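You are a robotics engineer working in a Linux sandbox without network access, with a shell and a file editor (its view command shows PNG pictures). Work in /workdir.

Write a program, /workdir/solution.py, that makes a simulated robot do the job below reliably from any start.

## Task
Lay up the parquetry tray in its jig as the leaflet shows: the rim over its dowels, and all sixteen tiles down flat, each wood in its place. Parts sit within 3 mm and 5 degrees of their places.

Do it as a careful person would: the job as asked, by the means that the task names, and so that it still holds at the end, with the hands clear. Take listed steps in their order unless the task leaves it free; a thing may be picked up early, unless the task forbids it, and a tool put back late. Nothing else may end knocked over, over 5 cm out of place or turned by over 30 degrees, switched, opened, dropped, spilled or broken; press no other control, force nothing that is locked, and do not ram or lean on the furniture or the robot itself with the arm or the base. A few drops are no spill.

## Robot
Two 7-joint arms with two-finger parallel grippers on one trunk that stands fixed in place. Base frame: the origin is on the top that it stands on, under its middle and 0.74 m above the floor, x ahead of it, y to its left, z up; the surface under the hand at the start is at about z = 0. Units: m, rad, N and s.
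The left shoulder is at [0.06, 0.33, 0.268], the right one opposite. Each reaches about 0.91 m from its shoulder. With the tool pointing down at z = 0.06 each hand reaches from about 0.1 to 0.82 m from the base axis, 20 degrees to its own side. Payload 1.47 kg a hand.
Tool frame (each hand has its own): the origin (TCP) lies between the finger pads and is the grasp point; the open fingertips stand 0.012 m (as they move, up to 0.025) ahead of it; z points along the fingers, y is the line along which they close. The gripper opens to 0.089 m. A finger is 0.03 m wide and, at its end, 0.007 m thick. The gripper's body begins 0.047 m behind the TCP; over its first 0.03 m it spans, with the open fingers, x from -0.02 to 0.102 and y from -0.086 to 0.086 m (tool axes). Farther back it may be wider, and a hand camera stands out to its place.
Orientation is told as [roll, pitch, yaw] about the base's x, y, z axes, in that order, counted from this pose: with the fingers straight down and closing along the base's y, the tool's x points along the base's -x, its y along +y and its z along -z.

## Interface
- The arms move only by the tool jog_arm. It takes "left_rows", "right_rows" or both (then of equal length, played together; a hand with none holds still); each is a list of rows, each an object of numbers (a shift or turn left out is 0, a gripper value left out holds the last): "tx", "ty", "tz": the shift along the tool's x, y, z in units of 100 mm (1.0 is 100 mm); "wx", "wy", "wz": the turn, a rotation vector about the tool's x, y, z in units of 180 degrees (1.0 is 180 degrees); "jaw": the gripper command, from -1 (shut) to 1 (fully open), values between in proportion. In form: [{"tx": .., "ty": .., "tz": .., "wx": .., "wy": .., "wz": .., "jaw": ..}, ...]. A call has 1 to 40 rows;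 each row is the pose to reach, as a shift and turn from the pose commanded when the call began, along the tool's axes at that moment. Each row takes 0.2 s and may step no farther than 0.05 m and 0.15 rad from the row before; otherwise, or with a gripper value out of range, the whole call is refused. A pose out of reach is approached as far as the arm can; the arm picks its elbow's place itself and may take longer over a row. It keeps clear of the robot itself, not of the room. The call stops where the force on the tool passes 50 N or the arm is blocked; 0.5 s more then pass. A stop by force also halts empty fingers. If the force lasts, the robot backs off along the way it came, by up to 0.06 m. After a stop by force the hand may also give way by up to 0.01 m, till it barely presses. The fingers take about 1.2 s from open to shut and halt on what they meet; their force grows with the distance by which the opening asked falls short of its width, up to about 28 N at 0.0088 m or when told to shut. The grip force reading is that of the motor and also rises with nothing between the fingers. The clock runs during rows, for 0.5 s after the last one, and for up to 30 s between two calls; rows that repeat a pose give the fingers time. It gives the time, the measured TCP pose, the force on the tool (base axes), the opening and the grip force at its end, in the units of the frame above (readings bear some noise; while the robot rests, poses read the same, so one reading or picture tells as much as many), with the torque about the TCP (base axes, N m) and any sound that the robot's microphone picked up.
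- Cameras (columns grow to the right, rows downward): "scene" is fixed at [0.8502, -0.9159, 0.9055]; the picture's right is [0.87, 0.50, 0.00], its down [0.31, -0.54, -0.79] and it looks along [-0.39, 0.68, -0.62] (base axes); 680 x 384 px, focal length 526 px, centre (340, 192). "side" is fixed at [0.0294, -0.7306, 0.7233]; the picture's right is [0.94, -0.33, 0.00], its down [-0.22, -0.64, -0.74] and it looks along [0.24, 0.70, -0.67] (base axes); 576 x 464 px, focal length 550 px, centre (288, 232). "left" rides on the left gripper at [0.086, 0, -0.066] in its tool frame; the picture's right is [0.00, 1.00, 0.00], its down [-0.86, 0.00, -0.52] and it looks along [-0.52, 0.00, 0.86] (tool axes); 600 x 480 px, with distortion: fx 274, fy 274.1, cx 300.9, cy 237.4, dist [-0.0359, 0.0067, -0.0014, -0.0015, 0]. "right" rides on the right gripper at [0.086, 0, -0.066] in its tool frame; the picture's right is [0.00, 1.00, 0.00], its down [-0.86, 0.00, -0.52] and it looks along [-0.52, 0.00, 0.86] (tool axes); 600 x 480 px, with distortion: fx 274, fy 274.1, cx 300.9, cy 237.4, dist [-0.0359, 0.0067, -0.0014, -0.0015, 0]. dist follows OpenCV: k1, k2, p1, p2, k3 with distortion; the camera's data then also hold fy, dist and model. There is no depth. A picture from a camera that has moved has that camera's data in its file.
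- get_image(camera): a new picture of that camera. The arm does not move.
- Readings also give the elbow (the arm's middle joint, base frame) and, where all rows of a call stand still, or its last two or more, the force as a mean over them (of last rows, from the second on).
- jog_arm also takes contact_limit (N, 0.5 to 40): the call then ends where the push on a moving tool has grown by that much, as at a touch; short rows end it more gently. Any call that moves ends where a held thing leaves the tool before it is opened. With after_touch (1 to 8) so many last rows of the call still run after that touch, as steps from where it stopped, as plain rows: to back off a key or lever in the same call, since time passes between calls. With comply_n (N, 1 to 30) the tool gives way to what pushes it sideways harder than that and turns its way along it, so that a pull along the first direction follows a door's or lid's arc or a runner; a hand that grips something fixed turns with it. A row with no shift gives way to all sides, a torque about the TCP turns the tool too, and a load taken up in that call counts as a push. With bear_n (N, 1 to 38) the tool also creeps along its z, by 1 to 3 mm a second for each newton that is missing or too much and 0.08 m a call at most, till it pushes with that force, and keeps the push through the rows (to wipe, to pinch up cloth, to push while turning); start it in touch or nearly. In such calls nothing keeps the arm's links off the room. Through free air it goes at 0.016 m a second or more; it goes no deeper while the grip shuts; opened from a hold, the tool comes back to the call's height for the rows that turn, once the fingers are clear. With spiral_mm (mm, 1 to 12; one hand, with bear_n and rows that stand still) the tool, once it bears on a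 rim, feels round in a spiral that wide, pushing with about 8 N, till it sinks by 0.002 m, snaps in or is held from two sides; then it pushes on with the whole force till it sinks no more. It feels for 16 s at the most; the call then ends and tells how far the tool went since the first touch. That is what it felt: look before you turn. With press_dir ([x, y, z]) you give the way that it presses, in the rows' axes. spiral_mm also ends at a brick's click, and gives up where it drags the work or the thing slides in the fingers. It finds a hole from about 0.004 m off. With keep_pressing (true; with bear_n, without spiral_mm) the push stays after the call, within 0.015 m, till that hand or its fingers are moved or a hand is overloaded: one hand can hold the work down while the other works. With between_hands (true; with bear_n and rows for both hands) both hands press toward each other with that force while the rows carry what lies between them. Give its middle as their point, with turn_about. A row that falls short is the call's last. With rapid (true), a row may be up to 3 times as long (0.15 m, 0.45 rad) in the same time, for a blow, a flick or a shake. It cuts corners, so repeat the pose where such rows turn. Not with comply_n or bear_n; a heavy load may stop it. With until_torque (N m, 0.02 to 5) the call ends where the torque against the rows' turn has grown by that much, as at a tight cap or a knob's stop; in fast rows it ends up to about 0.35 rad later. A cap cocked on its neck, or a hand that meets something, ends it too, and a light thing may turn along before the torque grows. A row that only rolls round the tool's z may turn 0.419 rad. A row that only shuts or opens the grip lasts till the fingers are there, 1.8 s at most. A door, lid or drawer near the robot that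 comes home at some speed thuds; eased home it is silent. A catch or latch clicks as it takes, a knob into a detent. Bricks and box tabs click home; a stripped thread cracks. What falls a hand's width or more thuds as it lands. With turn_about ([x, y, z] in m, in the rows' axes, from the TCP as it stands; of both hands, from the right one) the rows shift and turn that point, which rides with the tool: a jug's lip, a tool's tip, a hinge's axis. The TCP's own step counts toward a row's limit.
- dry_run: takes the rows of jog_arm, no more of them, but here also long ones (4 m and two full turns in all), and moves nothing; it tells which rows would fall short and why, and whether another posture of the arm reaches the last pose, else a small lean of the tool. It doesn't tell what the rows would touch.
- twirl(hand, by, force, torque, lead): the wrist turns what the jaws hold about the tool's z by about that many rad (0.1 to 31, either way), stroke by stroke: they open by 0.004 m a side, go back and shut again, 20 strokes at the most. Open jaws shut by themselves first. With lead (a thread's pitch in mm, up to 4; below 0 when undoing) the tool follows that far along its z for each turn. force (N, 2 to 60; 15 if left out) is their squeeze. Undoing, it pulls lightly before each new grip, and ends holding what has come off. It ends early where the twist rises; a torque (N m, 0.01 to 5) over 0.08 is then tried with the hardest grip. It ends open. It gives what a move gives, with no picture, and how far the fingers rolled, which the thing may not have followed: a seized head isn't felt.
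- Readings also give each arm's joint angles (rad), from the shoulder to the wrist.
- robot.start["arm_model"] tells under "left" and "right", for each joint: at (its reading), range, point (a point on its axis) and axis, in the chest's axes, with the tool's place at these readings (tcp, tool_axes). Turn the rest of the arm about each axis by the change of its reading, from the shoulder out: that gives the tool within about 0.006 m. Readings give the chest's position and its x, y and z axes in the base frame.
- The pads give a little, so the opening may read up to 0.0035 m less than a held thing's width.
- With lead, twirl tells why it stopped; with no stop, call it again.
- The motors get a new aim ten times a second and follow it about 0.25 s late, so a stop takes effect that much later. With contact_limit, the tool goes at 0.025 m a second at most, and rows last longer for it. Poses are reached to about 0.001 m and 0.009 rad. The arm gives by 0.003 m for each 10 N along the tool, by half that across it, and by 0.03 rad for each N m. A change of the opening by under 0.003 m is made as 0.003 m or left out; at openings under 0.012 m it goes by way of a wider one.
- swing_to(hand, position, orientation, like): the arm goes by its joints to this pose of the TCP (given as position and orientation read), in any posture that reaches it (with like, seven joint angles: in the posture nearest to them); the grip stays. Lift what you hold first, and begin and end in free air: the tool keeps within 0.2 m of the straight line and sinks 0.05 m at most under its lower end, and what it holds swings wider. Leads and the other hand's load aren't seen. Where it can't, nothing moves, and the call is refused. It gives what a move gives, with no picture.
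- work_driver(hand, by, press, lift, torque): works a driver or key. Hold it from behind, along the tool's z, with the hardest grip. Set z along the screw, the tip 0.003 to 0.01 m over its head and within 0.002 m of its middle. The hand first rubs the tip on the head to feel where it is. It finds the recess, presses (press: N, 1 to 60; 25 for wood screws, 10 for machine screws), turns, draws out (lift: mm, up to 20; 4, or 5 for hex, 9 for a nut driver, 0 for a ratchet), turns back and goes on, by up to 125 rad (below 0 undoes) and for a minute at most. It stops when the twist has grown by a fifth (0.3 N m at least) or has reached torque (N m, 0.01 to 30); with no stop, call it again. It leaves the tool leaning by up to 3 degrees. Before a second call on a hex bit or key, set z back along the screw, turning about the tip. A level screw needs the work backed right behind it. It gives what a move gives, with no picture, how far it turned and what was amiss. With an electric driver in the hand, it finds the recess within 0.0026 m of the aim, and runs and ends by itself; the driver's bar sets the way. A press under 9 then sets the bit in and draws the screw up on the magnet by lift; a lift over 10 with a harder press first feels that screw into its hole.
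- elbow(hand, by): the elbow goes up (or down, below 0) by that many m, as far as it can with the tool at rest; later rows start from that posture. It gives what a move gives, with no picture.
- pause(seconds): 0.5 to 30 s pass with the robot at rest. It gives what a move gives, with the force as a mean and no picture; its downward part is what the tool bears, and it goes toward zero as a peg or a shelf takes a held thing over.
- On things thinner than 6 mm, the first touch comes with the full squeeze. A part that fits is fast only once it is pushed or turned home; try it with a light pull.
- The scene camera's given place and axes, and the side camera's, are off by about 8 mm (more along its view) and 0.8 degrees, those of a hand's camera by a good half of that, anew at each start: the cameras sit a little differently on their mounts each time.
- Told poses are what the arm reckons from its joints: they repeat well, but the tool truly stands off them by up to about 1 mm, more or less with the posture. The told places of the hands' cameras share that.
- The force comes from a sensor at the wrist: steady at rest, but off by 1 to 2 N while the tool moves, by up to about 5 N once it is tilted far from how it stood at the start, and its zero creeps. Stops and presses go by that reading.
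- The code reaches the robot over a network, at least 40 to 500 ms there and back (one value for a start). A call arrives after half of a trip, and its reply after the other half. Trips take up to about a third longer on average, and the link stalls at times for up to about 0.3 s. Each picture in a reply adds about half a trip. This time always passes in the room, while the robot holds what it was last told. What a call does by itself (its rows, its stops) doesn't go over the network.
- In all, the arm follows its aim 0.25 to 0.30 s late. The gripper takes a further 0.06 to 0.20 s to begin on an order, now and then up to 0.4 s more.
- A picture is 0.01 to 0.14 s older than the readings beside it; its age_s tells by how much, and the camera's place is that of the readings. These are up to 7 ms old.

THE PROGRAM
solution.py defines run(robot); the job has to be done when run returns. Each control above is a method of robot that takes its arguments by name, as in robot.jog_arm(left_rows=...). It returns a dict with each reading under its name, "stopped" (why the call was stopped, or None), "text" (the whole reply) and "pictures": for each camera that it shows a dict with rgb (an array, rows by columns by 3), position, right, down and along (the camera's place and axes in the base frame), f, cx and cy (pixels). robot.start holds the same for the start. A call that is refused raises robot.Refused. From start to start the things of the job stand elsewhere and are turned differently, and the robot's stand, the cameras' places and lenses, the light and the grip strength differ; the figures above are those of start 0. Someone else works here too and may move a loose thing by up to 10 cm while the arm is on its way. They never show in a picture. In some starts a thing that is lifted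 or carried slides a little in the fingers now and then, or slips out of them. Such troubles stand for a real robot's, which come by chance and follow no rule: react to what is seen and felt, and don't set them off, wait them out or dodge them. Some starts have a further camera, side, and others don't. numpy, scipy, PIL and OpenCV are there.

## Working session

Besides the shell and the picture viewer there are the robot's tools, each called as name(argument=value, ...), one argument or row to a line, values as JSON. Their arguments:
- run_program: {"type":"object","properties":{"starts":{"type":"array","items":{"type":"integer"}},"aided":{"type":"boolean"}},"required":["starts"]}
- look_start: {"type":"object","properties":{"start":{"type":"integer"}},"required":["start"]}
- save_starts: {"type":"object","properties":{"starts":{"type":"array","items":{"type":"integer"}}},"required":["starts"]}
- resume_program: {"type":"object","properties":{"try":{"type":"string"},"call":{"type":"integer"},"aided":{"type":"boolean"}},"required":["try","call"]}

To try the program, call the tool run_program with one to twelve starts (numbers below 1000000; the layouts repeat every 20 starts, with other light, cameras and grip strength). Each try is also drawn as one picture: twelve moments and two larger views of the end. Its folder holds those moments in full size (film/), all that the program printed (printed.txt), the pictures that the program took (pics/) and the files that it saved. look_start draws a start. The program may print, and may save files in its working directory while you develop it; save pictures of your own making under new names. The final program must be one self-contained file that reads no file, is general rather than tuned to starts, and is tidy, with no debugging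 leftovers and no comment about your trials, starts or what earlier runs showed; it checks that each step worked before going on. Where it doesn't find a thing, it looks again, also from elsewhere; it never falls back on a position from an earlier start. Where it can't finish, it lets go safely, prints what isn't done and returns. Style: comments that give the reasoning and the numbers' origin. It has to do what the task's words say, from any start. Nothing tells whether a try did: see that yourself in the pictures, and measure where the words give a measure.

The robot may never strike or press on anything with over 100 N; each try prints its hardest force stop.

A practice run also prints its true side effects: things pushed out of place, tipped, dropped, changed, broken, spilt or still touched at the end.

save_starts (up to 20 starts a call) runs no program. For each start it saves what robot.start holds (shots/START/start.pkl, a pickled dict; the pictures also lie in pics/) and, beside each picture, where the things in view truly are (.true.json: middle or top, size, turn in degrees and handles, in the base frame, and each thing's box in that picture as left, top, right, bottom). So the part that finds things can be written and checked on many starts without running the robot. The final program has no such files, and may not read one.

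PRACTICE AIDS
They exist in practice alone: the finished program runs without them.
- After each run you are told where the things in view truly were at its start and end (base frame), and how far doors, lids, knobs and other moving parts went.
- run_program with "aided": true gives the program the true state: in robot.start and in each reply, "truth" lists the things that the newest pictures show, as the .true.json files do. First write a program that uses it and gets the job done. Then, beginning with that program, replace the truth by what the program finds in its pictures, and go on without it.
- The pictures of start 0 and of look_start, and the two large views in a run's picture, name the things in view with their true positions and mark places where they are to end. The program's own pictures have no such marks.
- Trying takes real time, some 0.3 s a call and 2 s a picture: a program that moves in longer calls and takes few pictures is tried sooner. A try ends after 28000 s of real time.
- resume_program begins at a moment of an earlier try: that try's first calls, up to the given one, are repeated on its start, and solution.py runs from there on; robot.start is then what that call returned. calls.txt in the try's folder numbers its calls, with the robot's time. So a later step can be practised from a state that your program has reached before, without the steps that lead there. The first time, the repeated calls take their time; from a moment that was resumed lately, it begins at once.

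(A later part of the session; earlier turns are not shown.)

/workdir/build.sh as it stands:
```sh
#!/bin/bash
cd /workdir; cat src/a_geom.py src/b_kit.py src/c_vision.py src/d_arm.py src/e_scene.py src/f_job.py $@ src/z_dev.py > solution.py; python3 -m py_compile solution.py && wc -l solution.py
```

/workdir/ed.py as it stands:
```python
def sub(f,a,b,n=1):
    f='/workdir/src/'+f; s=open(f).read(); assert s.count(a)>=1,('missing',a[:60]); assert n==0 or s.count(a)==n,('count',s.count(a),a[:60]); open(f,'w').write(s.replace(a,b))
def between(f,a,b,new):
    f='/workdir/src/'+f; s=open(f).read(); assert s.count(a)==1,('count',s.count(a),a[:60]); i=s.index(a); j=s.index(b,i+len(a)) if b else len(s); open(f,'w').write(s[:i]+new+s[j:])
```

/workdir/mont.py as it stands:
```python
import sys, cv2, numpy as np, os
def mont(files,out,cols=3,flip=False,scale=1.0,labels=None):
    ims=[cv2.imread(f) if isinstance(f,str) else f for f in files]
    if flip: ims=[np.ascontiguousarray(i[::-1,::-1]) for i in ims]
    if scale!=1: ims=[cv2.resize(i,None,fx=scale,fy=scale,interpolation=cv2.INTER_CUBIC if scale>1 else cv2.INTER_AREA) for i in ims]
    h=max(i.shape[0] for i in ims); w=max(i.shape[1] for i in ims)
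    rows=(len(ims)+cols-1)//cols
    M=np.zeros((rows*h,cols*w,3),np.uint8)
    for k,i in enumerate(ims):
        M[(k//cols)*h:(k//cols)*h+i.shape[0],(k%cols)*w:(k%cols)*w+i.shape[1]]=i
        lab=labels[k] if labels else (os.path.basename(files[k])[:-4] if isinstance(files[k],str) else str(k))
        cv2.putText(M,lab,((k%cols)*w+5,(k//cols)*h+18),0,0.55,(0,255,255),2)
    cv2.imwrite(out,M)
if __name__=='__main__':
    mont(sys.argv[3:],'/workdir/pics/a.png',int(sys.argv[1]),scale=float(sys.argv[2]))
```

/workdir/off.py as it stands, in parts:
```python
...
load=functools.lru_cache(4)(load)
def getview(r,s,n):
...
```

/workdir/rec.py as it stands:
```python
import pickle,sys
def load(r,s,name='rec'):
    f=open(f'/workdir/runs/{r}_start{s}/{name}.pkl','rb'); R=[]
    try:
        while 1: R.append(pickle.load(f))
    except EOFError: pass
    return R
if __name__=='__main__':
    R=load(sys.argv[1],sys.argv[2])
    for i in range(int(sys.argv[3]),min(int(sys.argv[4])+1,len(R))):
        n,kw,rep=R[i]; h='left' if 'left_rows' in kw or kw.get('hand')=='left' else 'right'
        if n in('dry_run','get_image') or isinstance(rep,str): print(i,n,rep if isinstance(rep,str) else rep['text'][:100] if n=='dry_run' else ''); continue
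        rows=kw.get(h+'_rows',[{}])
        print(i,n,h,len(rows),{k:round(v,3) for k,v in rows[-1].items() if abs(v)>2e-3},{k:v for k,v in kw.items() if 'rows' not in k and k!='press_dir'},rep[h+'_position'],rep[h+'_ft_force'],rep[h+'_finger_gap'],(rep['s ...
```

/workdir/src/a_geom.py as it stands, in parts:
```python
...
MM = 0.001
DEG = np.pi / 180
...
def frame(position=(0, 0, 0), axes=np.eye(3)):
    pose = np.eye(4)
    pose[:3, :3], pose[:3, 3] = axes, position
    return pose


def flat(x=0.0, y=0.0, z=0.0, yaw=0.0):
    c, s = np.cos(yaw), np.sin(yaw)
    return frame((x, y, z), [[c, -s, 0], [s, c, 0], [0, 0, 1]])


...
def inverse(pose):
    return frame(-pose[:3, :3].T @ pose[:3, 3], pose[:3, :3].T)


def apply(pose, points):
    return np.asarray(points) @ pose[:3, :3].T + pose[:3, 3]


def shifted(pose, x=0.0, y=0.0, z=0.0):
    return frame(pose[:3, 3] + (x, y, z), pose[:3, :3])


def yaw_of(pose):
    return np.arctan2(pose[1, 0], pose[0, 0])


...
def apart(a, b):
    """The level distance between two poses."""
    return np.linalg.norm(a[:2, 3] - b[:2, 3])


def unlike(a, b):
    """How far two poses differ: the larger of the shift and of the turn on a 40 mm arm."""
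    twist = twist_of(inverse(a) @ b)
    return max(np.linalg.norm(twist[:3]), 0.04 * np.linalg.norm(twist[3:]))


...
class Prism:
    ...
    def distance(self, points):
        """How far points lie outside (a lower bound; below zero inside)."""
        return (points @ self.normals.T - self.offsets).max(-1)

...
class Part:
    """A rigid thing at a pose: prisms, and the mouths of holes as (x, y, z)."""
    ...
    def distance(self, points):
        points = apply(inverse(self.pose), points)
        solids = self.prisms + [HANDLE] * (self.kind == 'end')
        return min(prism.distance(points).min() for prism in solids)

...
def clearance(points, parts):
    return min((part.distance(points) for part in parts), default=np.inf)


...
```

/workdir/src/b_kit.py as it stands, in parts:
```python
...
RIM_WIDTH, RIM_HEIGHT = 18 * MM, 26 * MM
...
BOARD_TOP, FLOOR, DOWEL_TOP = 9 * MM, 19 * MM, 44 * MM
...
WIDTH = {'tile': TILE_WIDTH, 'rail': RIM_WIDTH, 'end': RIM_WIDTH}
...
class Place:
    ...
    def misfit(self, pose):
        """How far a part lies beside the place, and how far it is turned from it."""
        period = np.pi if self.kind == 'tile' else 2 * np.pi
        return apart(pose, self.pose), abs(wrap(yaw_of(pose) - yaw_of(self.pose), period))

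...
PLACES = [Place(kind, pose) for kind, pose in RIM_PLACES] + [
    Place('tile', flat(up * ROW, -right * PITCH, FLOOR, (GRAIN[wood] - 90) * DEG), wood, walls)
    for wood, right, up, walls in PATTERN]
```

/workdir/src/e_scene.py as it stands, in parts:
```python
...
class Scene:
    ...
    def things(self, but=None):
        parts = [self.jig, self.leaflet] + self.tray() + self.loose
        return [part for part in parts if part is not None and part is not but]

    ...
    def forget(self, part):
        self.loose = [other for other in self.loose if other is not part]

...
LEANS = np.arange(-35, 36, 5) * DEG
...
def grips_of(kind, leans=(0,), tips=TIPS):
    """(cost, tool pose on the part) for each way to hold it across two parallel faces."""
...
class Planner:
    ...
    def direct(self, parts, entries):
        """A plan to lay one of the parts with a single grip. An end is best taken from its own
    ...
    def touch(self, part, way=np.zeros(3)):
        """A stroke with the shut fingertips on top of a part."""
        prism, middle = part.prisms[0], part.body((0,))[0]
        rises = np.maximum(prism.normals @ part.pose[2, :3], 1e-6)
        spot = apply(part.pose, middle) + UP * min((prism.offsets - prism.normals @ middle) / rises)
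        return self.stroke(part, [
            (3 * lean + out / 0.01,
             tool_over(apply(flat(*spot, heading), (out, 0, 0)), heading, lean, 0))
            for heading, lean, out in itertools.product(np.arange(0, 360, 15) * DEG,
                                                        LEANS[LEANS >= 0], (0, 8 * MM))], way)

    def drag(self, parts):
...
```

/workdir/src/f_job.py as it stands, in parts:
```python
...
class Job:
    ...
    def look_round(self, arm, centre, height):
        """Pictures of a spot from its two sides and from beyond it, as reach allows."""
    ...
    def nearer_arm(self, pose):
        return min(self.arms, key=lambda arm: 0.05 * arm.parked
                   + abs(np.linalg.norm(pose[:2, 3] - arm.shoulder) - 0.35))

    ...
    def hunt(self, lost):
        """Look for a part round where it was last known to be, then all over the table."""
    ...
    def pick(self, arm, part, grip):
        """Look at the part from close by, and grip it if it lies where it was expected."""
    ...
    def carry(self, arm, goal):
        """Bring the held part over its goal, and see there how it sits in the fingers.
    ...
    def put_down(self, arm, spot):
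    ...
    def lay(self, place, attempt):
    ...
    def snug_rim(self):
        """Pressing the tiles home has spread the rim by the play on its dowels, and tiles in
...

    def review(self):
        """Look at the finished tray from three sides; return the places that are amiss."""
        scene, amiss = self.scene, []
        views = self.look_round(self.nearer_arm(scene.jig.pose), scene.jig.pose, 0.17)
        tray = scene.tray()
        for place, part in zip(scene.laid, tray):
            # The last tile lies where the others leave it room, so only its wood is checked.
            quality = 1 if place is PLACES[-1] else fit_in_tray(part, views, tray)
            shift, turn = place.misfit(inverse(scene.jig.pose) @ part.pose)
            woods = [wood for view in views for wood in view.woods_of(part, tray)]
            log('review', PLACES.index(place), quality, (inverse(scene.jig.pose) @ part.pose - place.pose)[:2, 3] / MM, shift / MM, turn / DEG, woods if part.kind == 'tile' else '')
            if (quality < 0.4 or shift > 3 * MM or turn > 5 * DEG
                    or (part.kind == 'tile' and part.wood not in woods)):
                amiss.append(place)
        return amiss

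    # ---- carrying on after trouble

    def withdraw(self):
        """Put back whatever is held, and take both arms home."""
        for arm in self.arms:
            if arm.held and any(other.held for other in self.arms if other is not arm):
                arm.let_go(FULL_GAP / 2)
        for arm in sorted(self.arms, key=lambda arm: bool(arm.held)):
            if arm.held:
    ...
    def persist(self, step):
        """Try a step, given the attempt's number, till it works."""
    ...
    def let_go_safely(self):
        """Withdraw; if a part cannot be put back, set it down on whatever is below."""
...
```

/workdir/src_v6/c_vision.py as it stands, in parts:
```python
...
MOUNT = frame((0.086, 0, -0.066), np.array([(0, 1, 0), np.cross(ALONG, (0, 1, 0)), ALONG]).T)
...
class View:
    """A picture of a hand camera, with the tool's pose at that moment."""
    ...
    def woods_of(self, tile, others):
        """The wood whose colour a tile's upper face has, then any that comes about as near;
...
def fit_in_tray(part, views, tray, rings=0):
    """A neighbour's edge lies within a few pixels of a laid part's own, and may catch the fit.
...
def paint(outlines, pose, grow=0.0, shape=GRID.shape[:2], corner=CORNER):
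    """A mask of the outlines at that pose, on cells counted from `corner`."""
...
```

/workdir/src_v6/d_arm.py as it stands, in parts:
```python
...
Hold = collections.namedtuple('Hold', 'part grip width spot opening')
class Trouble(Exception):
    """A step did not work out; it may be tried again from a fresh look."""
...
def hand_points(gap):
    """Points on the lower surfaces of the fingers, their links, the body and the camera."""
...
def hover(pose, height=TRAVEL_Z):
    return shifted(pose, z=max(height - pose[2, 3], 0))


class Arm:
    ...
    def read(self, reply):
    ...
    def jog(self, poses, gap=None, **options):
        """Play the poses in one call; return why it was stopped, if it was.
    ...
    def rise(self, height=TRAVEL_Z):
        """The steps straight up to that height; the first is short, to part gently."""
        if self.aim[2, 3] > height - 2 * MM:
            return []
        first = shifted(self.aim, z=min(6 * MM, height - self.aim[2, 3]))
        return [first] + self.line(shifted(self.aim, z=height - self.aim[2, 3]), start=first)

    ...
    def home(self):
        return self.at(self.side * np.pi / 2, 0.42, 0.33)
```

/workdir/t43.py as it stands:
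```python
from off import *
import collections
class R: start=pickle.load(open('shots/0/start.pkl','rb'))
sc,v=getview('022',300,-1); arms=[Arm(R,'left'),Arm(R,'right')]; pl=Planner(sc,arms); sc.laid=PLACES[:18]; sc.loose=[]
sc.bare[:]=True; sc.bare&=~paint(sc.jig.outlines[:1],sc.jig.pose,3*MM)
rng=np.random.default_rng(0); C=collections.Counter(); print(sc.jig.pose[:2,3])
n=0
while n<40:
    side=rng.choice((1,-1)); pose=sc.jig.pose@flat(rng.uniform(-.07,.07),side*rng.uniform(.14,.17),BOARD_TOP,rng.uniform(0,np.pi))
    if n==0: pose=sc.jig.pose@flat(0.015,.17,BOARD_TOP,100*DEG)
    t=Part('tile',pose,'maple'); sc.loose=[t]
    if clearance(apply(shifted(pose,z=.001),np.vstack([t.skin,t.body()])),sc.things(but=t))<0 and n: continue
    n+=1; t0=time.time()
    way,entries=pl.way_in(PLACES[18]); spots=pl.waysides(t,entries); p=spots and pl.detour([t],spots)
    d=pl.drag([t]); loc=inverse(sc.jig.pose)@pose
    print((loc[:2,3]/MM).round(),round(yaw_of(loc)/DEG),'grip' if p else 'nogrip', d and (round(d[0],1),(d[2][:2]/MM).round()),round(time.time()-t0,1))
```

```bash
cd /workdir; python3 - <<'E'
from ed import *
between('f_job.py','    def review(self):','    # ---- carrying on after trouble','''    def in_place(self, place, views):
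        """Whether the pictures show a part of the right wood within 3 mm and 5 degrees of it."""
        tray = self.scene.tray()
        part = tray[self.scene.laid.index(place)]
        # The last tile lies where the others leave it room, so only its wood is checked.
        quality = 1 if place is PLACES[-1] else fit_in_tray(part, views, tray)
        shift, turn = place.misfit(inverse(self.scene.jig.pose) @ part.pose)
        woods = [wood for view in views for wood in view.woods_of(part, tray)]
        log('review', PLACES.index(place), quality, (inverse(self.scene.jig.pose) @ part.pose - place.pose)[:2, 3] / MM, shift / MM, turn / DEG, woods if part.kind == 'tile' else '')
        return (quality > 0.4 and shift < 3 * MM and turn < 5 * DEG
                and (part.kind != 'tile' or part.wood in woods))

    def review(self):
        """Look at the finished tray from three sides; return the places that are amiss.
        Pictures measure only to about 1 mm, so in doubt the other hand looks as well."""
        amiss, nearer = self.scene.laid, self.nearer_arm(self.scene.jig.pose)
        for arm in sorted(self.arms, key=lambda arm: arm is not nearer):
            if amiss:
                views = self.look_round(arm, self.scene.jig.pose, 0.17)
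                amiss = [place for place in amiss if not self.in_place(place, views)]
        return amiss

''')
E
./build.sh; cat > t44.py <<'E'
from off import *
class R: start=pickle.load(open('shots/0/start.pkl','rb'))
def log(*a,**k): print(*a)
for s in (520,534):
    j=Job(R); V=[getview('027',s,n) for n in(-1,-2,-3)]; j.scene=V[0][0]
    print([j.in_place(p,[v for _,v in V]) for p in j.scene.laid])
E
python3 t44.py | cut -c1-200; cat sm.py
```

```text
2120 solution.py
[True, True, True, True, True, True, True, True, True, True, np.False_, True, True, True, True, True, True, True, True, True]
[True, True, True, True, True, True, True, True, True, True, True, True, True, True, True, True, True, True, True, True]
# sm.py RUN : one summary line per start
import sys,glob,re
for d in sorted(glob.glob(f'/workdir/runs/{sys.argv[1]}_start*'),key=lambda d:int(d.split('start')[-1])):
    L=open(d+'/log.txt').read().split('\n'); s=d.split('start')[-1]
    R=[re.search(r'review (\d+) ([\d.]+) \[.*\] ([\d.]+) ([\d.]+)',l) for l in L]; R=[tuple(map(float,m.groups())) for m in R if m]
    ev=[]; k=-1; last=None
    for l in L:
        m=re.match(r' *(\d+) +([\d.]+) (.*)',l)
        if not m:
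            if 'Error' in l: ev.append(l[:90])
            continue
        t=m[3]; end=m[1]+'/'+m[2]
        if t.startswith('=='):
            if t!=last: k+=1
            last=t
        if t.startswith('TROUBLE'): ev.append(f'{k}@{m[1]}:'+re.sub(r'stopped in row \d+ ','',t[8:])[:38])
        elif t.startswith(('drag','SLID','spiral','REFUSED')): ev.append(f'{k}:'+t.split()[0])
    w=max(R,key=lambda r:r[2]) if R else None
    print(s,end,'places',k+1,('worst %.1f(#%d) turn %.1f q %.2f'%(w[2],w[0],max(r[3] for r in R),min(r[1] for r in R))) if R else 'NO REVIEW',ev)
```

```bash
cd /workdir; cat > mkres.py <<'E'
import pickle,sys,base64,zlib,numpy as np
from rec import load
S=load('027','400','snap'); st={'arms':{}}
for s in S[:20]:
    if s['jig'] is not None and s['loose']: st['arms'][s['arm']]=(s['mount'],s['table'])
for s in S[20:]:
    st['arms'].setdefault(s['arm'],(s['mount'],s['table']))
s=S[12]; st.update(jig=s['jig'],leaflet=s['leaflet'],loose=s['loose'],bare=s['bare'],model=load('027','400','rec')[0][2]['arm_model'])
blob=base64.b64encode(zlib.compress(pickle.dumps(st))).decode()
open('src/x_res.py','w').write('''
import pickle as _p, base64 as _b, zlib as _z
_ST = _p.loads(_z.decompress(_b.b64decode(%r)))
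MODE = %r
def run(robot):
    robot.start.setdefault('arm_model', _ST['model'])
    job = Job(robot); sc = job.scene
    for a in job.arms: a.mount, a.table = _ST['arms'][a.name]; a.parked = apart(a.pose, a.home()) < 0.01
    sc.jig = Part('jig', _ST['jig']); sc.leaflet = Part('leaflet', _ST['leaflet'])
    sc.loose = [Part(*x) for x in _ST['loose'] if x[0] != 'rail']
    for p in sc.loose: p.range, p.score = 0.3, 0.8
    sc.bare = np.unpackbits(_ST['bare']).reshape(sc.bare.shape).astype(bool)
    if MODE == 'lift':
        sc.laid = PLACES[:2]; arm = job.arms[0]
        end = max((p for p in sc.loose if p.kind == 'end'), key=lambda p: p.pose[1, 3]); sc.forget(end)
        grip = min((g for c, g in grips_of('end')), key=lambda g: unlike(end.pose @ g, arm.pose))
        end.pose = arm.pose @ inverse(grip); end.pose = flat(*end.pose[:2, 3], 0, yaw_of(end.pose))
        arm.held = Hold(end, grip, RIM_WIDTH, end.pose, 0.032); job.handled = end
        def step(attempt):
            if attempt == 0 and not job.carry(arm, end.pose)[1]: raise Trouble('it hangs askew in the fingers')
            job.lay(PLACES[2], attempt)
        job.persist(step)
    else:
        sc.laid = PLACES[:18]
        for p in sc.loose: sc.bare |= paint(p.outlines, p.pose, 8 * MM)
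        sc.loose = [min(sc.loose, key=lambda p: np.linalg.norm(p.pose[:2, 3] - (0.149, 0.252)))]
        for place in PLACES[18:]: job.persist(functools.partial(job.lay, place))
        job.persist(lambda attempt: job.snug_rim()); print(job.review())
    job.let_go_safely()
'''%(blob,sys.argv[1]))
E
python3 mkres.py lift && ./build.sh src/x_res.py; awk '$2>880 && $2<935' runs/025_start400/calls.txt | tr '\n' ';'
```

```text
2149 solution.py
487 882.0 s jog_arm;488 883.0 s jog_arm;489 884.6 s jog_arm;490 885.8 s elbow;491 886.0 s get_image;492 888.7 s jog_arm;493 889.8 s elbow;494 890.8 s jog_arm;495 892.0 s jog_arm;496 894.0 s jog_arm;497 895.0 s jog_arm;498 896.6 s jog_arm;499 897.8 s elbow;500 898.0 s get_image;501 904.1 s jog_arm;502 905.7 s elbow;503 910.9 s jog_arm;504 913.5 s jog_arm;505 914.9 s elbow;506 915.2 s get_image;507 918.7 s jog_arm;508 920.0 s elbow;509 920.2 s get_image;510 923.9 s jog_arm;511 925.5 s elbow;512 925.7 s get_image;
```

resume_program(
  try="025_start400",
  call=80,
)

```text
start 400: the program ran to its end; ended at 241 s after 38 calls; force stops 0; side effects: none; picture: runs/028_start400/film.png
truly, at the start (base frame, m): rim rail middle [0.475, 0.18, 0.013], turned -82.0 degrees; rim end middle [0.337, -0.381, 0.013], turned -88.0 degrees; rim rail middle [0.486, -0.01, 0.013], turned -90.0 degrees; rim end middle [0.384, 0.588, 0.013], turned 61.0 degrees; maple tile middle [0.465, 0.342, 0.007], turned -121.0 degrees; maple tile middle [0.386, -0.142, 0.007], turned -61.0 degrees; maple tile middle [0.386, 0.434, 0.007], turned -120.0 degrees; maple tile middle [0.125, -0.135, 0.007], turned -45.0 degrees; maple tile middle [0.307, 0.342, 0.007], turned -120.0 degrees; maple tile middle [0.386, -0.234,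 0.007], turned -57.0 degrees; walnut tile middle [0.149, 0.252, 0.007], turned -104.0 degrees; walnut tile middle [0.465, 0.434, 0.007], turned -119.0 degrees; walnut tile middle [0.202, 0.429, 0.007], turned -139.0 degrees; walnut tile middle [0.31, -0.262, 0.007], turned -93.0 degrees; walnut tile middle [0.557, -0.205, 0.007], turned -62.0 degrees; walnut tile middle [0.386, 0.342, 0.007], turned -119.0 degrees
truly, at the end (base frame, m): rim rail middle [0.406, 0.099, 0.032], turned 90.0 degrees; rim end middle [0.31, 0.221, 0.032], turned 90.0 degrees; rim rail middle [0.214, 0.1, 0.032], turned -90.0 degrees; rim end middle [0.385, 0.589, 0.013], turned 61.0 degrees; maple tile middle [0.465, 0.342, 0.007], turned -121.0 degrees; maple tile middle [0.386, -0.142, 0.007], turned -61.0 degrees; maple tile middle [0.386, 0.434, 0.007], turned -120.0 degrees; maple tile middle [0.125, -0.135, 0.007], turned -45.0 degrees; maple tile middle [0.307, 0.342, 0.007], turned -120.0 degrees; maple tile middle [0.386, -0.234, 0.007], turned -57.0 degrees; walnut tile middle [0.149, 0.252, 0.007], turned -104.0 degrees; walnut tile middle [0.465, 0.434, 0.007], turned -119.0 degrees; walnut tile middle [0.202, 0.429, 0.007], turned -139.0 degrees; walnut tile middle [0.31, -0.262, 0.007], turned -93.0 degrees; walnut tile middle [0.557, -0.205, 0.007], turned -62.0 degrees; walnut tile middle [0.386, 0.342, 0.007], turned -119.0 degrees
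```

```bash
cd /workdir; ls runs | tail -3; grep -vE "PIC|  look|stray" runs/028_start400/log.txt | cut -c1-150; head -c 300 solution.py; wc -l solution.py
```

```text
027_start526
027_start534
028_start400
   3  170.8 in hand 0.98 False [ 0.09 -0.37 -6.92]
   3  170.8 == oak end at (0, 146) mm in the jig
   9  184.7 hover right end [ 337.88 -406.24] True [ 0.45 -0.2   0.   -0.   -0.    0.91] 32.00 0.00
  12  190.7 gripped 18.00 [-0.1  0.5 -0.2]
  14  192.3 in hand 0.97 False [-0.37 -0.46 -4.61]
  20  202.9 in hand 0.93 False [ 0.07 -0.45 -3.01]
  22  206.6 down False [ 0.08  0.12 -0.04] [-0.7 -1.8  2.6]
  25  209.6 rim seen 0.88 [ 0.85 -0.91 -3.33]
  33  229.5 in hand 1.00 True [-0.96 -0.12 27.76]
  33  229.5 SLID 1.00 [-1.   -0.09 40.45]
"""Lay up the parquetry tray: two rails and two ends over the dowels, then sixteen tiles.

The hand cameras survey the table and are calibrated on the jig. Each part is found by its
footprint, located by fitting its edges to a close picture, checked in the fingers, lowered by
feel and looked at in i2149 solution.py
```

```bash
cd /workdir; python3 - <<'E'
s=open('mkres.py').read()
s=s.replace("""    job = Job(robot); sc = job.scene
""","""    first = Arm(robot, 'left'); low = first.pose
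    if MODE == 'lift': first.jog(first.rise(hover(first.aim)[2, 3]))
    job = Job(robot); sc = job.scene; job.arms[0] = first
""").replace("unlike(end.pose @ g, arm.pose)","unlike(end.pose @ g, low)").replace("end.pose = arm.pose @ inverse(grip); end.pose","end.pose = low @ inverse(grip); end.pose")
s=s.replace("""            if attempt == 0 and not job.carry(arm, end.pose)[1]: raise Trouble('it hangs askew in the fingers')
""","""            if attempt == 0:
                if not job.carry(arm, end.pose)[1]: raise Trouble('it hangs askew in the fingers')
                return print('held well')
""")
open('mkres.py','w').write(s)
E
python3 mkres.py lift && ./build.sh src/x_res.py
```

```text
2153 solution.py
```

resume_program(
  try="025_start400",
  call=80,
  aided=true,
)

```text
start 400: the program ran to its end; ended at 190 s after 14 calls; force stops 0; side effects: none; picture: runs/029_start400/film.png
truly, at the start (base frame, m): rim rail middle [0.475, 0.18, 0.013], turned -82.0 degrees; rim end middle [0.337, -0.381, 0.013], turned -88.0 degrees; rim rail middle [0.486, -0.01, 0.013], turned -90.0 degrees; rim end middle [0.384, 0.588, 0.013], turned 61.0 degrees; maple tile middle [0.465, 0.342, 0.007], turned -121.0 degrees; maple tile middle [0.386, -0.142, 0.007], turned -61.0 degrees; maple tile middle [0.386, 0.434, 0.007], turned -120.0 degrees; maple tile middle [0.125, -0.135, 0.007], turned -45.0 degrees; maple tile middle [0.307, 0.342, 0.007], turned -120.0 degrees; maple tile middle [0.386, -0.234, 0.007], turned -57.0 degrees; walnut tile middle [0.149, 0.252, 0.007], turned -104.0 degrees; walnut tile middle [0.465, 0.434, 0.007], turned -119.0 degrees; walnut tile middle [0.202, 0.429, 0.007], turned -139.0 degrees; walnut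 tile middle [0.31, -0.262, 0.007], turned -93.0 degrees; walnut tile middle [0.557, -0.205, 0.007], turned -62.0 degrees; walnut tile middle [0.386, 0.342, 0.007], turned -119.0 degrees
truly, at the end (base frame, m): rim rail middle [0.406, 0.099, 0.032], turned 90.0 degrees; rim end middle [0.337, -0.381, 0.013], turned -88.0 degrees; rim rail middle [0.214, 0.1, 0.032], turned -90.0 degrees; rim end middle [0.384, 0.588, 0.013], turned 61.0 degrees; maple tile middle [0.465, 0.342, 0.007], turned -121.0 degrees; maple tile middle [0.386, -0.142, 0.007], turned -61.0 degrees; maple tile middle [0.386, 0.434, 0.007], turned -120.0 degrees; maple tile middle [0.125, -0.135, 0.007], turned -45.0 degrees; maple tile middle [0.307, 0.342, 0.007], turned -120.0 degrees; maple tile middle [0.386, -0.234, 0.007], turned -57.0 degrees; walnut tile middle [0.149, 0.252, 0.007], turned -104.0 degrees; walnut tile middle [0.465, 0.434, 0.007], turned -119.0 degrees; walnut tile middle [0.202, 0.429, 0.007], turned -139.0 degrees; walnut tile middle [0.31, -0.262, 0.007], turned -93.0 degrees; walnut tile middle [0.557, -0.205, 0.007], turned -62.0 degrees; walnut tile middle [0.386, 0.342, 0.007], turned -119.0 degrees
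held well
```

```bash
cd /workdir; grep -vE "PIC|  look|stray" runs/029_start400/log.txt | cut -c1-150
```

```text
   4  172.0 in hand 0.98 False [ 0.05 -0.32 -6.53]
   7  174.7 in hand 1.00 False [ 0.32 -0.3  -6.78]
```

```bash
cd /workdir; ./build.sh; cat > t45.py <<'E'
from off import *
class R: start=pickle.load(open('shots/0/start.pkl','rb'))
def log(*a,**k): print(*a)
S=load('027','400','snap'); s=[x for x in S[12:] if x['arm']=='left'][0]
for f in ('026_start400/pics/105_left','026_start400/pics/108_left','026_start400/pics/111_left'):
    p=json.load(open(f'runs/{f}.json')); p['rgb']=cv2.imread(f'runs/{f}.png')[...,::-1]
    cam=frame(p['position'],np.array([p['right'],p['down'],p['along']]).T); u,_,vt=np.linalg.svd(cam[:3,:3]); cam[:3,:3]=u@vt
    j=Job(R); a=j.arms[0]; a.mount,a.table=s['mount'],s['table']; a.pose=a.aim=cam@inverse(MOUNT); a.gap=0.0184
    end=max((Part(*x) for x in S[12]['loose'] if x[0]=='end'),key=lambda q:q.pose[1,3])
    grip=min((g for c,g in grips_of('end')),key=lambda g:unlike(end.pose@g,shifted(a.pose,*(np.array([.4204,.5533,.0326])-a.pose[:3,3]))))
    end.pose=a.pose@inverse(grip); a.held=Hold(end,grip,RIM_WIDTH,end.pose,.032)
    j.go=lambda *x:None; a.look=lambda:View(p,a)
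    print(f,'made out:',j.carry(a,end.pose)[1])
E
python3 t45.py; python3 mkres.py handle && ./build.sh src/x_res.py
```

```text
2120 solution.py
026_start400/pics/105_left made out: False
026_start400/pics/108_left made out: False
026_start400/pics/111_left made out: False
2153 solution.py
```

resume_program(
  try="025_start400",
  call=502,
)

```text
start 400: the program ran to its end; ended at 1409 s after 259 calls; force stops 0; side effects: tray end2 is still touched; picture: runs/030_start400/film.png
truly, at the start (base frame, m): rim rail middle [0.475, 0.18, 0.013], turned -82.0 degrees; rim end middle [0.337, -0.381, 0.013], turned -88.0 degrees; rim rail middle [0.486, -0.01, 0.013], turned -90.0 degrees; rim end middle [0.384, 0.588, 0.013], turned 61.0 degrees; maple tile middle [0.465, 0.342, 0.007], turned -121.0 degrees; maple tile middle [0.386, -0.142, 0.007], turned -61.0 degrees; maple tile middle [0.386, 0.434, 0.007], turned -120.0 degrees; maple tile middle [0.125, -0.135, 0.007], turned -45.0 degrees; maple tile middle [0.307, 0.342, 0.007], turned -120.0 degrees; maple tile middle [0.386, -0.234, 0.007], turned -57.0 degrees; walnut tile middle [0.149, 0.252, 0.007], turned -104.0 degrees; walnut tile middle [0.465, 0.434, 0.007], turned -119.0 degrees; walnut tile middle [0.202, 0.429, 0.007], turned -139.0 degrees; walnut tile middle [0.31, -0.262, 0.007], turned -93.0 degrees; walnut tile middle [0.557, -0.205, 0.007], turned -62.0 degrees; walnut tile middle [0.386, 0.342, 0.007], turned -119.0 degrees
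truly, at the end (base frame, m): rim rail middle [0.406, 0.1, 0.032], turned 90.0 degrees; rim end middle [0.31, -0.02, 0.032], turned -90.0 degrees; rim rail middle [0.215, 0.101, 0.032], turned -90.0 degrees; rim end middle [0.312, 0.238, 0.032], turned 91.0 degrees; maple tile middle [0.331, 0.123, 0.026], turned 61.0 degrees; maple tile middle [0.288, 0.037, 0.026], turned -119.0 degrees; maple tile middle [0.389, 0.43, 0.007], turned -120.0 degrees; maple tile middle [0.125, -0.135, 0.007], turned -45.0 degrees; maple tile middle [0.307, 0.342, 0.007], turned -120.0 degrees; maple tile middle [0.386, -0.234, 0.007], turned -57.0 degrees; walnut tile middle [0.149, 0.252, 0.007], turned -104.0 degrees; walnut tile middle [0.288, 0.121, 0.026], turned 120.0 degrees; walnut tile middle [0.202, 0.429, 0.007], turned -139.0 degrees; walnut tile middle [0.333, 0.038, 0.026], turned -59.0 degrees; walnut tile middle [0.557, -0.205, 0.007], turned -62.0 degrees; walnut tile middle [0.376, 0.122, 0.026], turned 120.0 degrees
me} arm fell short')
<run_path>.Trouble: the hand met something on its way down
```

```bash
cd /workdir; grep -vE "PIC|  look|stray|review" runs/030_start400/log.txt | cut -c1-150
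```

```text
   0    0.0 == maple tile at (-22, -62) mm in the jig
   0    0.0 TROUBLE no part for it is to be seen
  10  917.4 hunt maple tile [310.09  99.79] None
  10  917.4 == maple tile at (-22, -62) mm in the jig
  13  927.6 hover left maple [ 385.95 -142.24] True [ -1.21   0.17   0.    -0.    -0.   -13.24] 57.60 0.00
  16  932.5 gripped 42.80 [0.1 0.2 0.2]
  18  935.5 in hand 1.00 False [-1.09  0.16  2.97]
  20  938.7 down False [-0.31 -0.36 -0.21] [ 0.3  0.  -0.1]
  21  940.2 close True 0.00 0.93 [ 0.   0.2 -0.1]
  22  941.8 close True 0.00 0.87 [ 0.7  0.7 -0.1]
  25  944.6 tile seen 1.00 [-1.04 -1.24] 0.61 maple
  28  949.4 touch 0.10 [0.1 0.6 0.9]
  28  949.4 == walnut tile at (22, -62) mm in the jig
  31  953.3 hover left walnut [ 309.51 -261.76] True [-0.77 -0.25 -0.    0.   -0.    9.4 ] 56.80 0.00
  34  958.3 gripped 42.80 [0.  0.  0.3]
  36  961.2 in hand 1.00 False [-0.31  0.15 10.04]
  38  964.5 down False [-0.11  0.28 -0.21] [ 0.3 -0.2 -0.2]
  41  967.5 tile seen 1 [0. 0.] 0.00 walnut
  44  972.2 touch -0.00 [-0.5  0.6  1.3]
  44  972.2 SNUG
  49  979.9 pushed True 0.14 [0.1 0.  0. ]
  55  988.2 pushed True 0.16 [0.1 0.2 0.1]
  60  995.3 TROUBLE the hand met something on its way down
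  64 1007.0 SNUG
  69 1017.8 pushed True 0.44 [ 1.6  0.6 -0.3]
  77 1031.7 pushed True 0.56 [-1.9 -0.2  0.2]
  82 1040.5 TROUBLE the hand met something on its way down
  85 1050.5 SNUG
  90 1061.3 pushed True 0.34 [ 1.6 -0.1  0. ]
  97 1073.9 pushed True -0.24 [ 0.  -0.2 -0.1]
 102 1082.7 TROUBLE the hand met something on its way down
 105 1092.7 SNUG
 110 1103.4 pushed True 0.44 [ 1.2 -0.2 -0.4]
 118 1117.2 pushed True -0.14 [0.1 0.1 0.1]
 123 1124.3 TROUBLE the hand met something on its way down
 127 1136.0 SNUG
 132 1147.6 pushed True 0.64 [ 1.4 -0.2 -0.5]
 140 1162.2 pushed True 0.96 [-2.  -0.1  0.2]
 145 1169.8 TROUBLE the hand met something on its way down
 149 1182.3 SNUG
 156 1195.1 pushed True 0.64 [ 1.3  0.2 -0.4]
 163 1207.5 pushed True -0.44 [0.  0.  0.2]
 169 1217.7 TROUBLE the hand met something on its way down
 172 1228.0 SNUG
 177 1239.0 pushed True 0.64 [ 1.7 -0.2 -0.3]
 185 1252.8 pushed True -0.14 [0.2 0.2 0. ]
 190 1260.0 TROUBLE the hand met something on its way down
 194 1271.6 SNUG
 201 1284.4 pushed True 0.54 [1.2 0.  0.7]
 208 1297.0 pushed True -0.04 [0.2 0.  0.1]
 214 1306.9 TROUBLE the hand met something on its way down
 217 1316.9 SNUG
 224 1329.7 pushed True 0.44 [ 1.4 -0.3 -0.1]
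 231 1342.3 pushed True -0.14 [ 0.1 -0.1  0.1]
 239 1364.7 TROUBLE the hand met something on its way down
 241 1375.2 SNUG
 246 1386.9 pushed True 0.44 [ 1.6 -0.1 -0.1]
 254 1401.5 pushed True -0.24 [ 0.5 -0.3  0.4]
 259 1408.7 TROUBLE the hand met something on its way down
 259 1408.7 Traceback (most recent call last):
  File "solution.py", line 2150, in run
    try: _run(_Rec(robot))
         ~~~~^^^^^^^^^^^^^
  File "solution.py", line 2092, in run
    ~~~~~~~~~~~^^^^^^^^^^^^^^^^^^^^^^^^^^^^^^^^
  File "solution.py", line 2024, in persist
    return step(attempt)
  File "solution.py", line 2092, in <lambda>
                                ~~~~~~~~~~~~^^
  File "solution.py", line 2144, in _snug2
    log('SNUG'); return _snug(s)
                        ~~~~~^^^
  File "solution.py", line 1974, in snug_rim
    self.push(*stroke[1:], way)
    ~~~~~~~~~^^^^^^^^^^^^^^^^^^
  File "solution.py", line 1897, in push
    arm.reach_in(start)
    ~~~~~~~~~~~~^^^^^^^
  File "solution.py", line 1081, in reach_in
    self.give_up_at(end, 'the hand met something on its way down')
    ~~~~~~~~~~~~~~~^^^^^^^^^^^^^^^^^^^^^^^^^^^^^^^^^^^^^^^^^^^^^^^
  File "solution.py", line 1047, in give_up_at
    raise Trouble(why or f'the {self.name} arm fell short')
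<run_path>.Trouble: the hand met something on its way down
```

```bash
cd /workdir; python3 - <<'E'
from ed import *
sub('e_scene.py','''        """A stroke with the shut fingertips on top of a part."""
''','''        """A stroke with the shut fingertips on top of a part, as near its middle as may be."""
''')
sub('e_scene.py','''            for heading, lean, out in itertools.product(np.arange(0, 360, 15) * DEG,
                                                        LEANS[LEANS >= 0], (0, 8 * MM))], way)
''','''            for heading, lean in itertools.product(np.arange(0, 360, 15) * DEG, LEANS[LEANS >= 0])
            for out in np.arange(0, WIDTH[part.kind] / 2, 8 * MM)], way)
''')
E
./build.sh; sed -i 's/while n<40/while n<24/' t43.py; python3 t43.py | cut -c1-90
cat > src/x_plant.py <<'E'

# ---- dev: plant a tile on the board where the handle will be
_lay = Job.lay; _P = dict(rng=np.random.default_rng(int(__import__('time').time() * 1e6) % 2**31))
def _lay2(self, place, attempt):
    k, sc, rng = PLACES.index(place), self.scene, _P['rng']
    if k == 2 and 'pose' not in _P:
        for _ in range(60):
            pose = sc.jig.pose @ flat(rng.uniform(-.04, .04), rng.choice((1, -1)) * rng.uniform(.163, .167), BOARD_TOP, rng.uniform(0, np.pi))
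            t = Part('tile', pose, 'maple')
            if clearance(apply(shifted(pose, z=.001), t.skin), sc.things()) < 0.0005 or clearance(apply(shifted(pose, z=.001), t.skin), [sc.jig]) < 0.0009: continue
            if min(sc.jig.prisms[1].distance(apply(inverse(sc.jig.pose) @ pose, t.skin) * (1, 1, 0) + (0, 0, .014))) < 0.004: continue
            ends = [(c, g, pose) for c, g in grips_of('tile') if clearance(apply(pose @ g, hand_points(0.05)), sc.things()) > 0.001]
            plan = self.plan.direct([p for p in sc.loose if p.wood == 'maple'], ends)
            if plan and self.pick(*plan[1:4]): break
        self.put_down(plan[1], pose); sc.forget(plan[2]); self.handled = None; _P['pose'] = pose
        loc = inverse(sc.jig.pose) @ pose; log('PLANTED', loc[:2, 3] / MM, yaw_of(loc) / DEG)
    if k == 4 and 'hunted' not in _P:
        _P['hunted'] = True; sc.loose = [p for p in sc.loose if p.wood != 'maple' or apart(p.pose, _P['pose']) > 0.0]
        self.hunt(Part('tile', _P['pose'], 'maple'))
    if k == 5: raise Trouble('END OF TEST')
    return _lay(self, place, attempt)
Job.lay = _lay2
_persist = Job.persist
def _persist2(self, step):
    if len(self.scene.laid) == 5: raise Trouble('END OF TEST')
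    return _persist(self, step)
Job.persist = _persist2
_print = print
def print(*a, **k):
    if a and a[0] != 'Not laid:': _print(*a, **k)
E
./build.sh src/x_plant.py
```

```text
2120 solution.py
[0.31 0.1 ]
[ 15. 170.] 100 grip None 17.1
[   6. -168.] 147 nogrip None 23.2
[ -70. -166.] 6 grip (np.float64(3.0), array([-35.,  35.])) 4.5
[ -45. -166.] 97 grip (np.float64(3.8), array([-46.,  19.])) 3.1
[-16. 170.] 177 nogrip None 16.1
[ -51. -162.] 95 grip (np.float64(3.1), array([ -0., -50.])) 2.7
[ -38. -159.] 15 grip (np.float64(4.8), array([ -0., -50.])) 7.8
[  62. -151.] 19 grip (np.float64(3.2), array([ -0., -50.])) 5.8
[  60. -153.] 172 grip (np.float64(3.2), array([46., 19.])) 4.2
[ 63. 154.] 136 grip (np.float64(3.6), array([ 46., -19.])) 4.7
[ 33. 161.] 168 grip (np.float64(7.8), array([50.,  0.])) 12.8
[-54. 162.] 167 grip (np.float64(4.8), array([19., 46.])) 2.9
[ -68. -166.] 177 grip (np.float64(3.0), array([-35.,  35.])) 5.9
[  64. -144.] 175 grip (np.float64(3.2), array([46., 19.])) 3.6
[  42. -168.] 48 nogrip (np.float64(4.0), array([-35., -35.])) 5.5
[  32. -158.] 5 grip (np.float64(7.8), array([50.,  0.])) 16.8
[ -68. -163.] 92 grip (np.float64(3.0), array([ 19., -46.])) 3.4
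[  18. -169.] 66 nogrip None 23.0
[ 13. 165.] 26 grip None 17.7
[ -13. -167.] 8 nogrip None 26.0
[ -12. -165.] 2 nogrip None 27.8
[  28. -168.] 23 nogrip None 28.0
[ -2. 169.] 140 nogrip None 21.3
[ 24. 169.] 167 nogrip None 21.9
2150 solution.py
```

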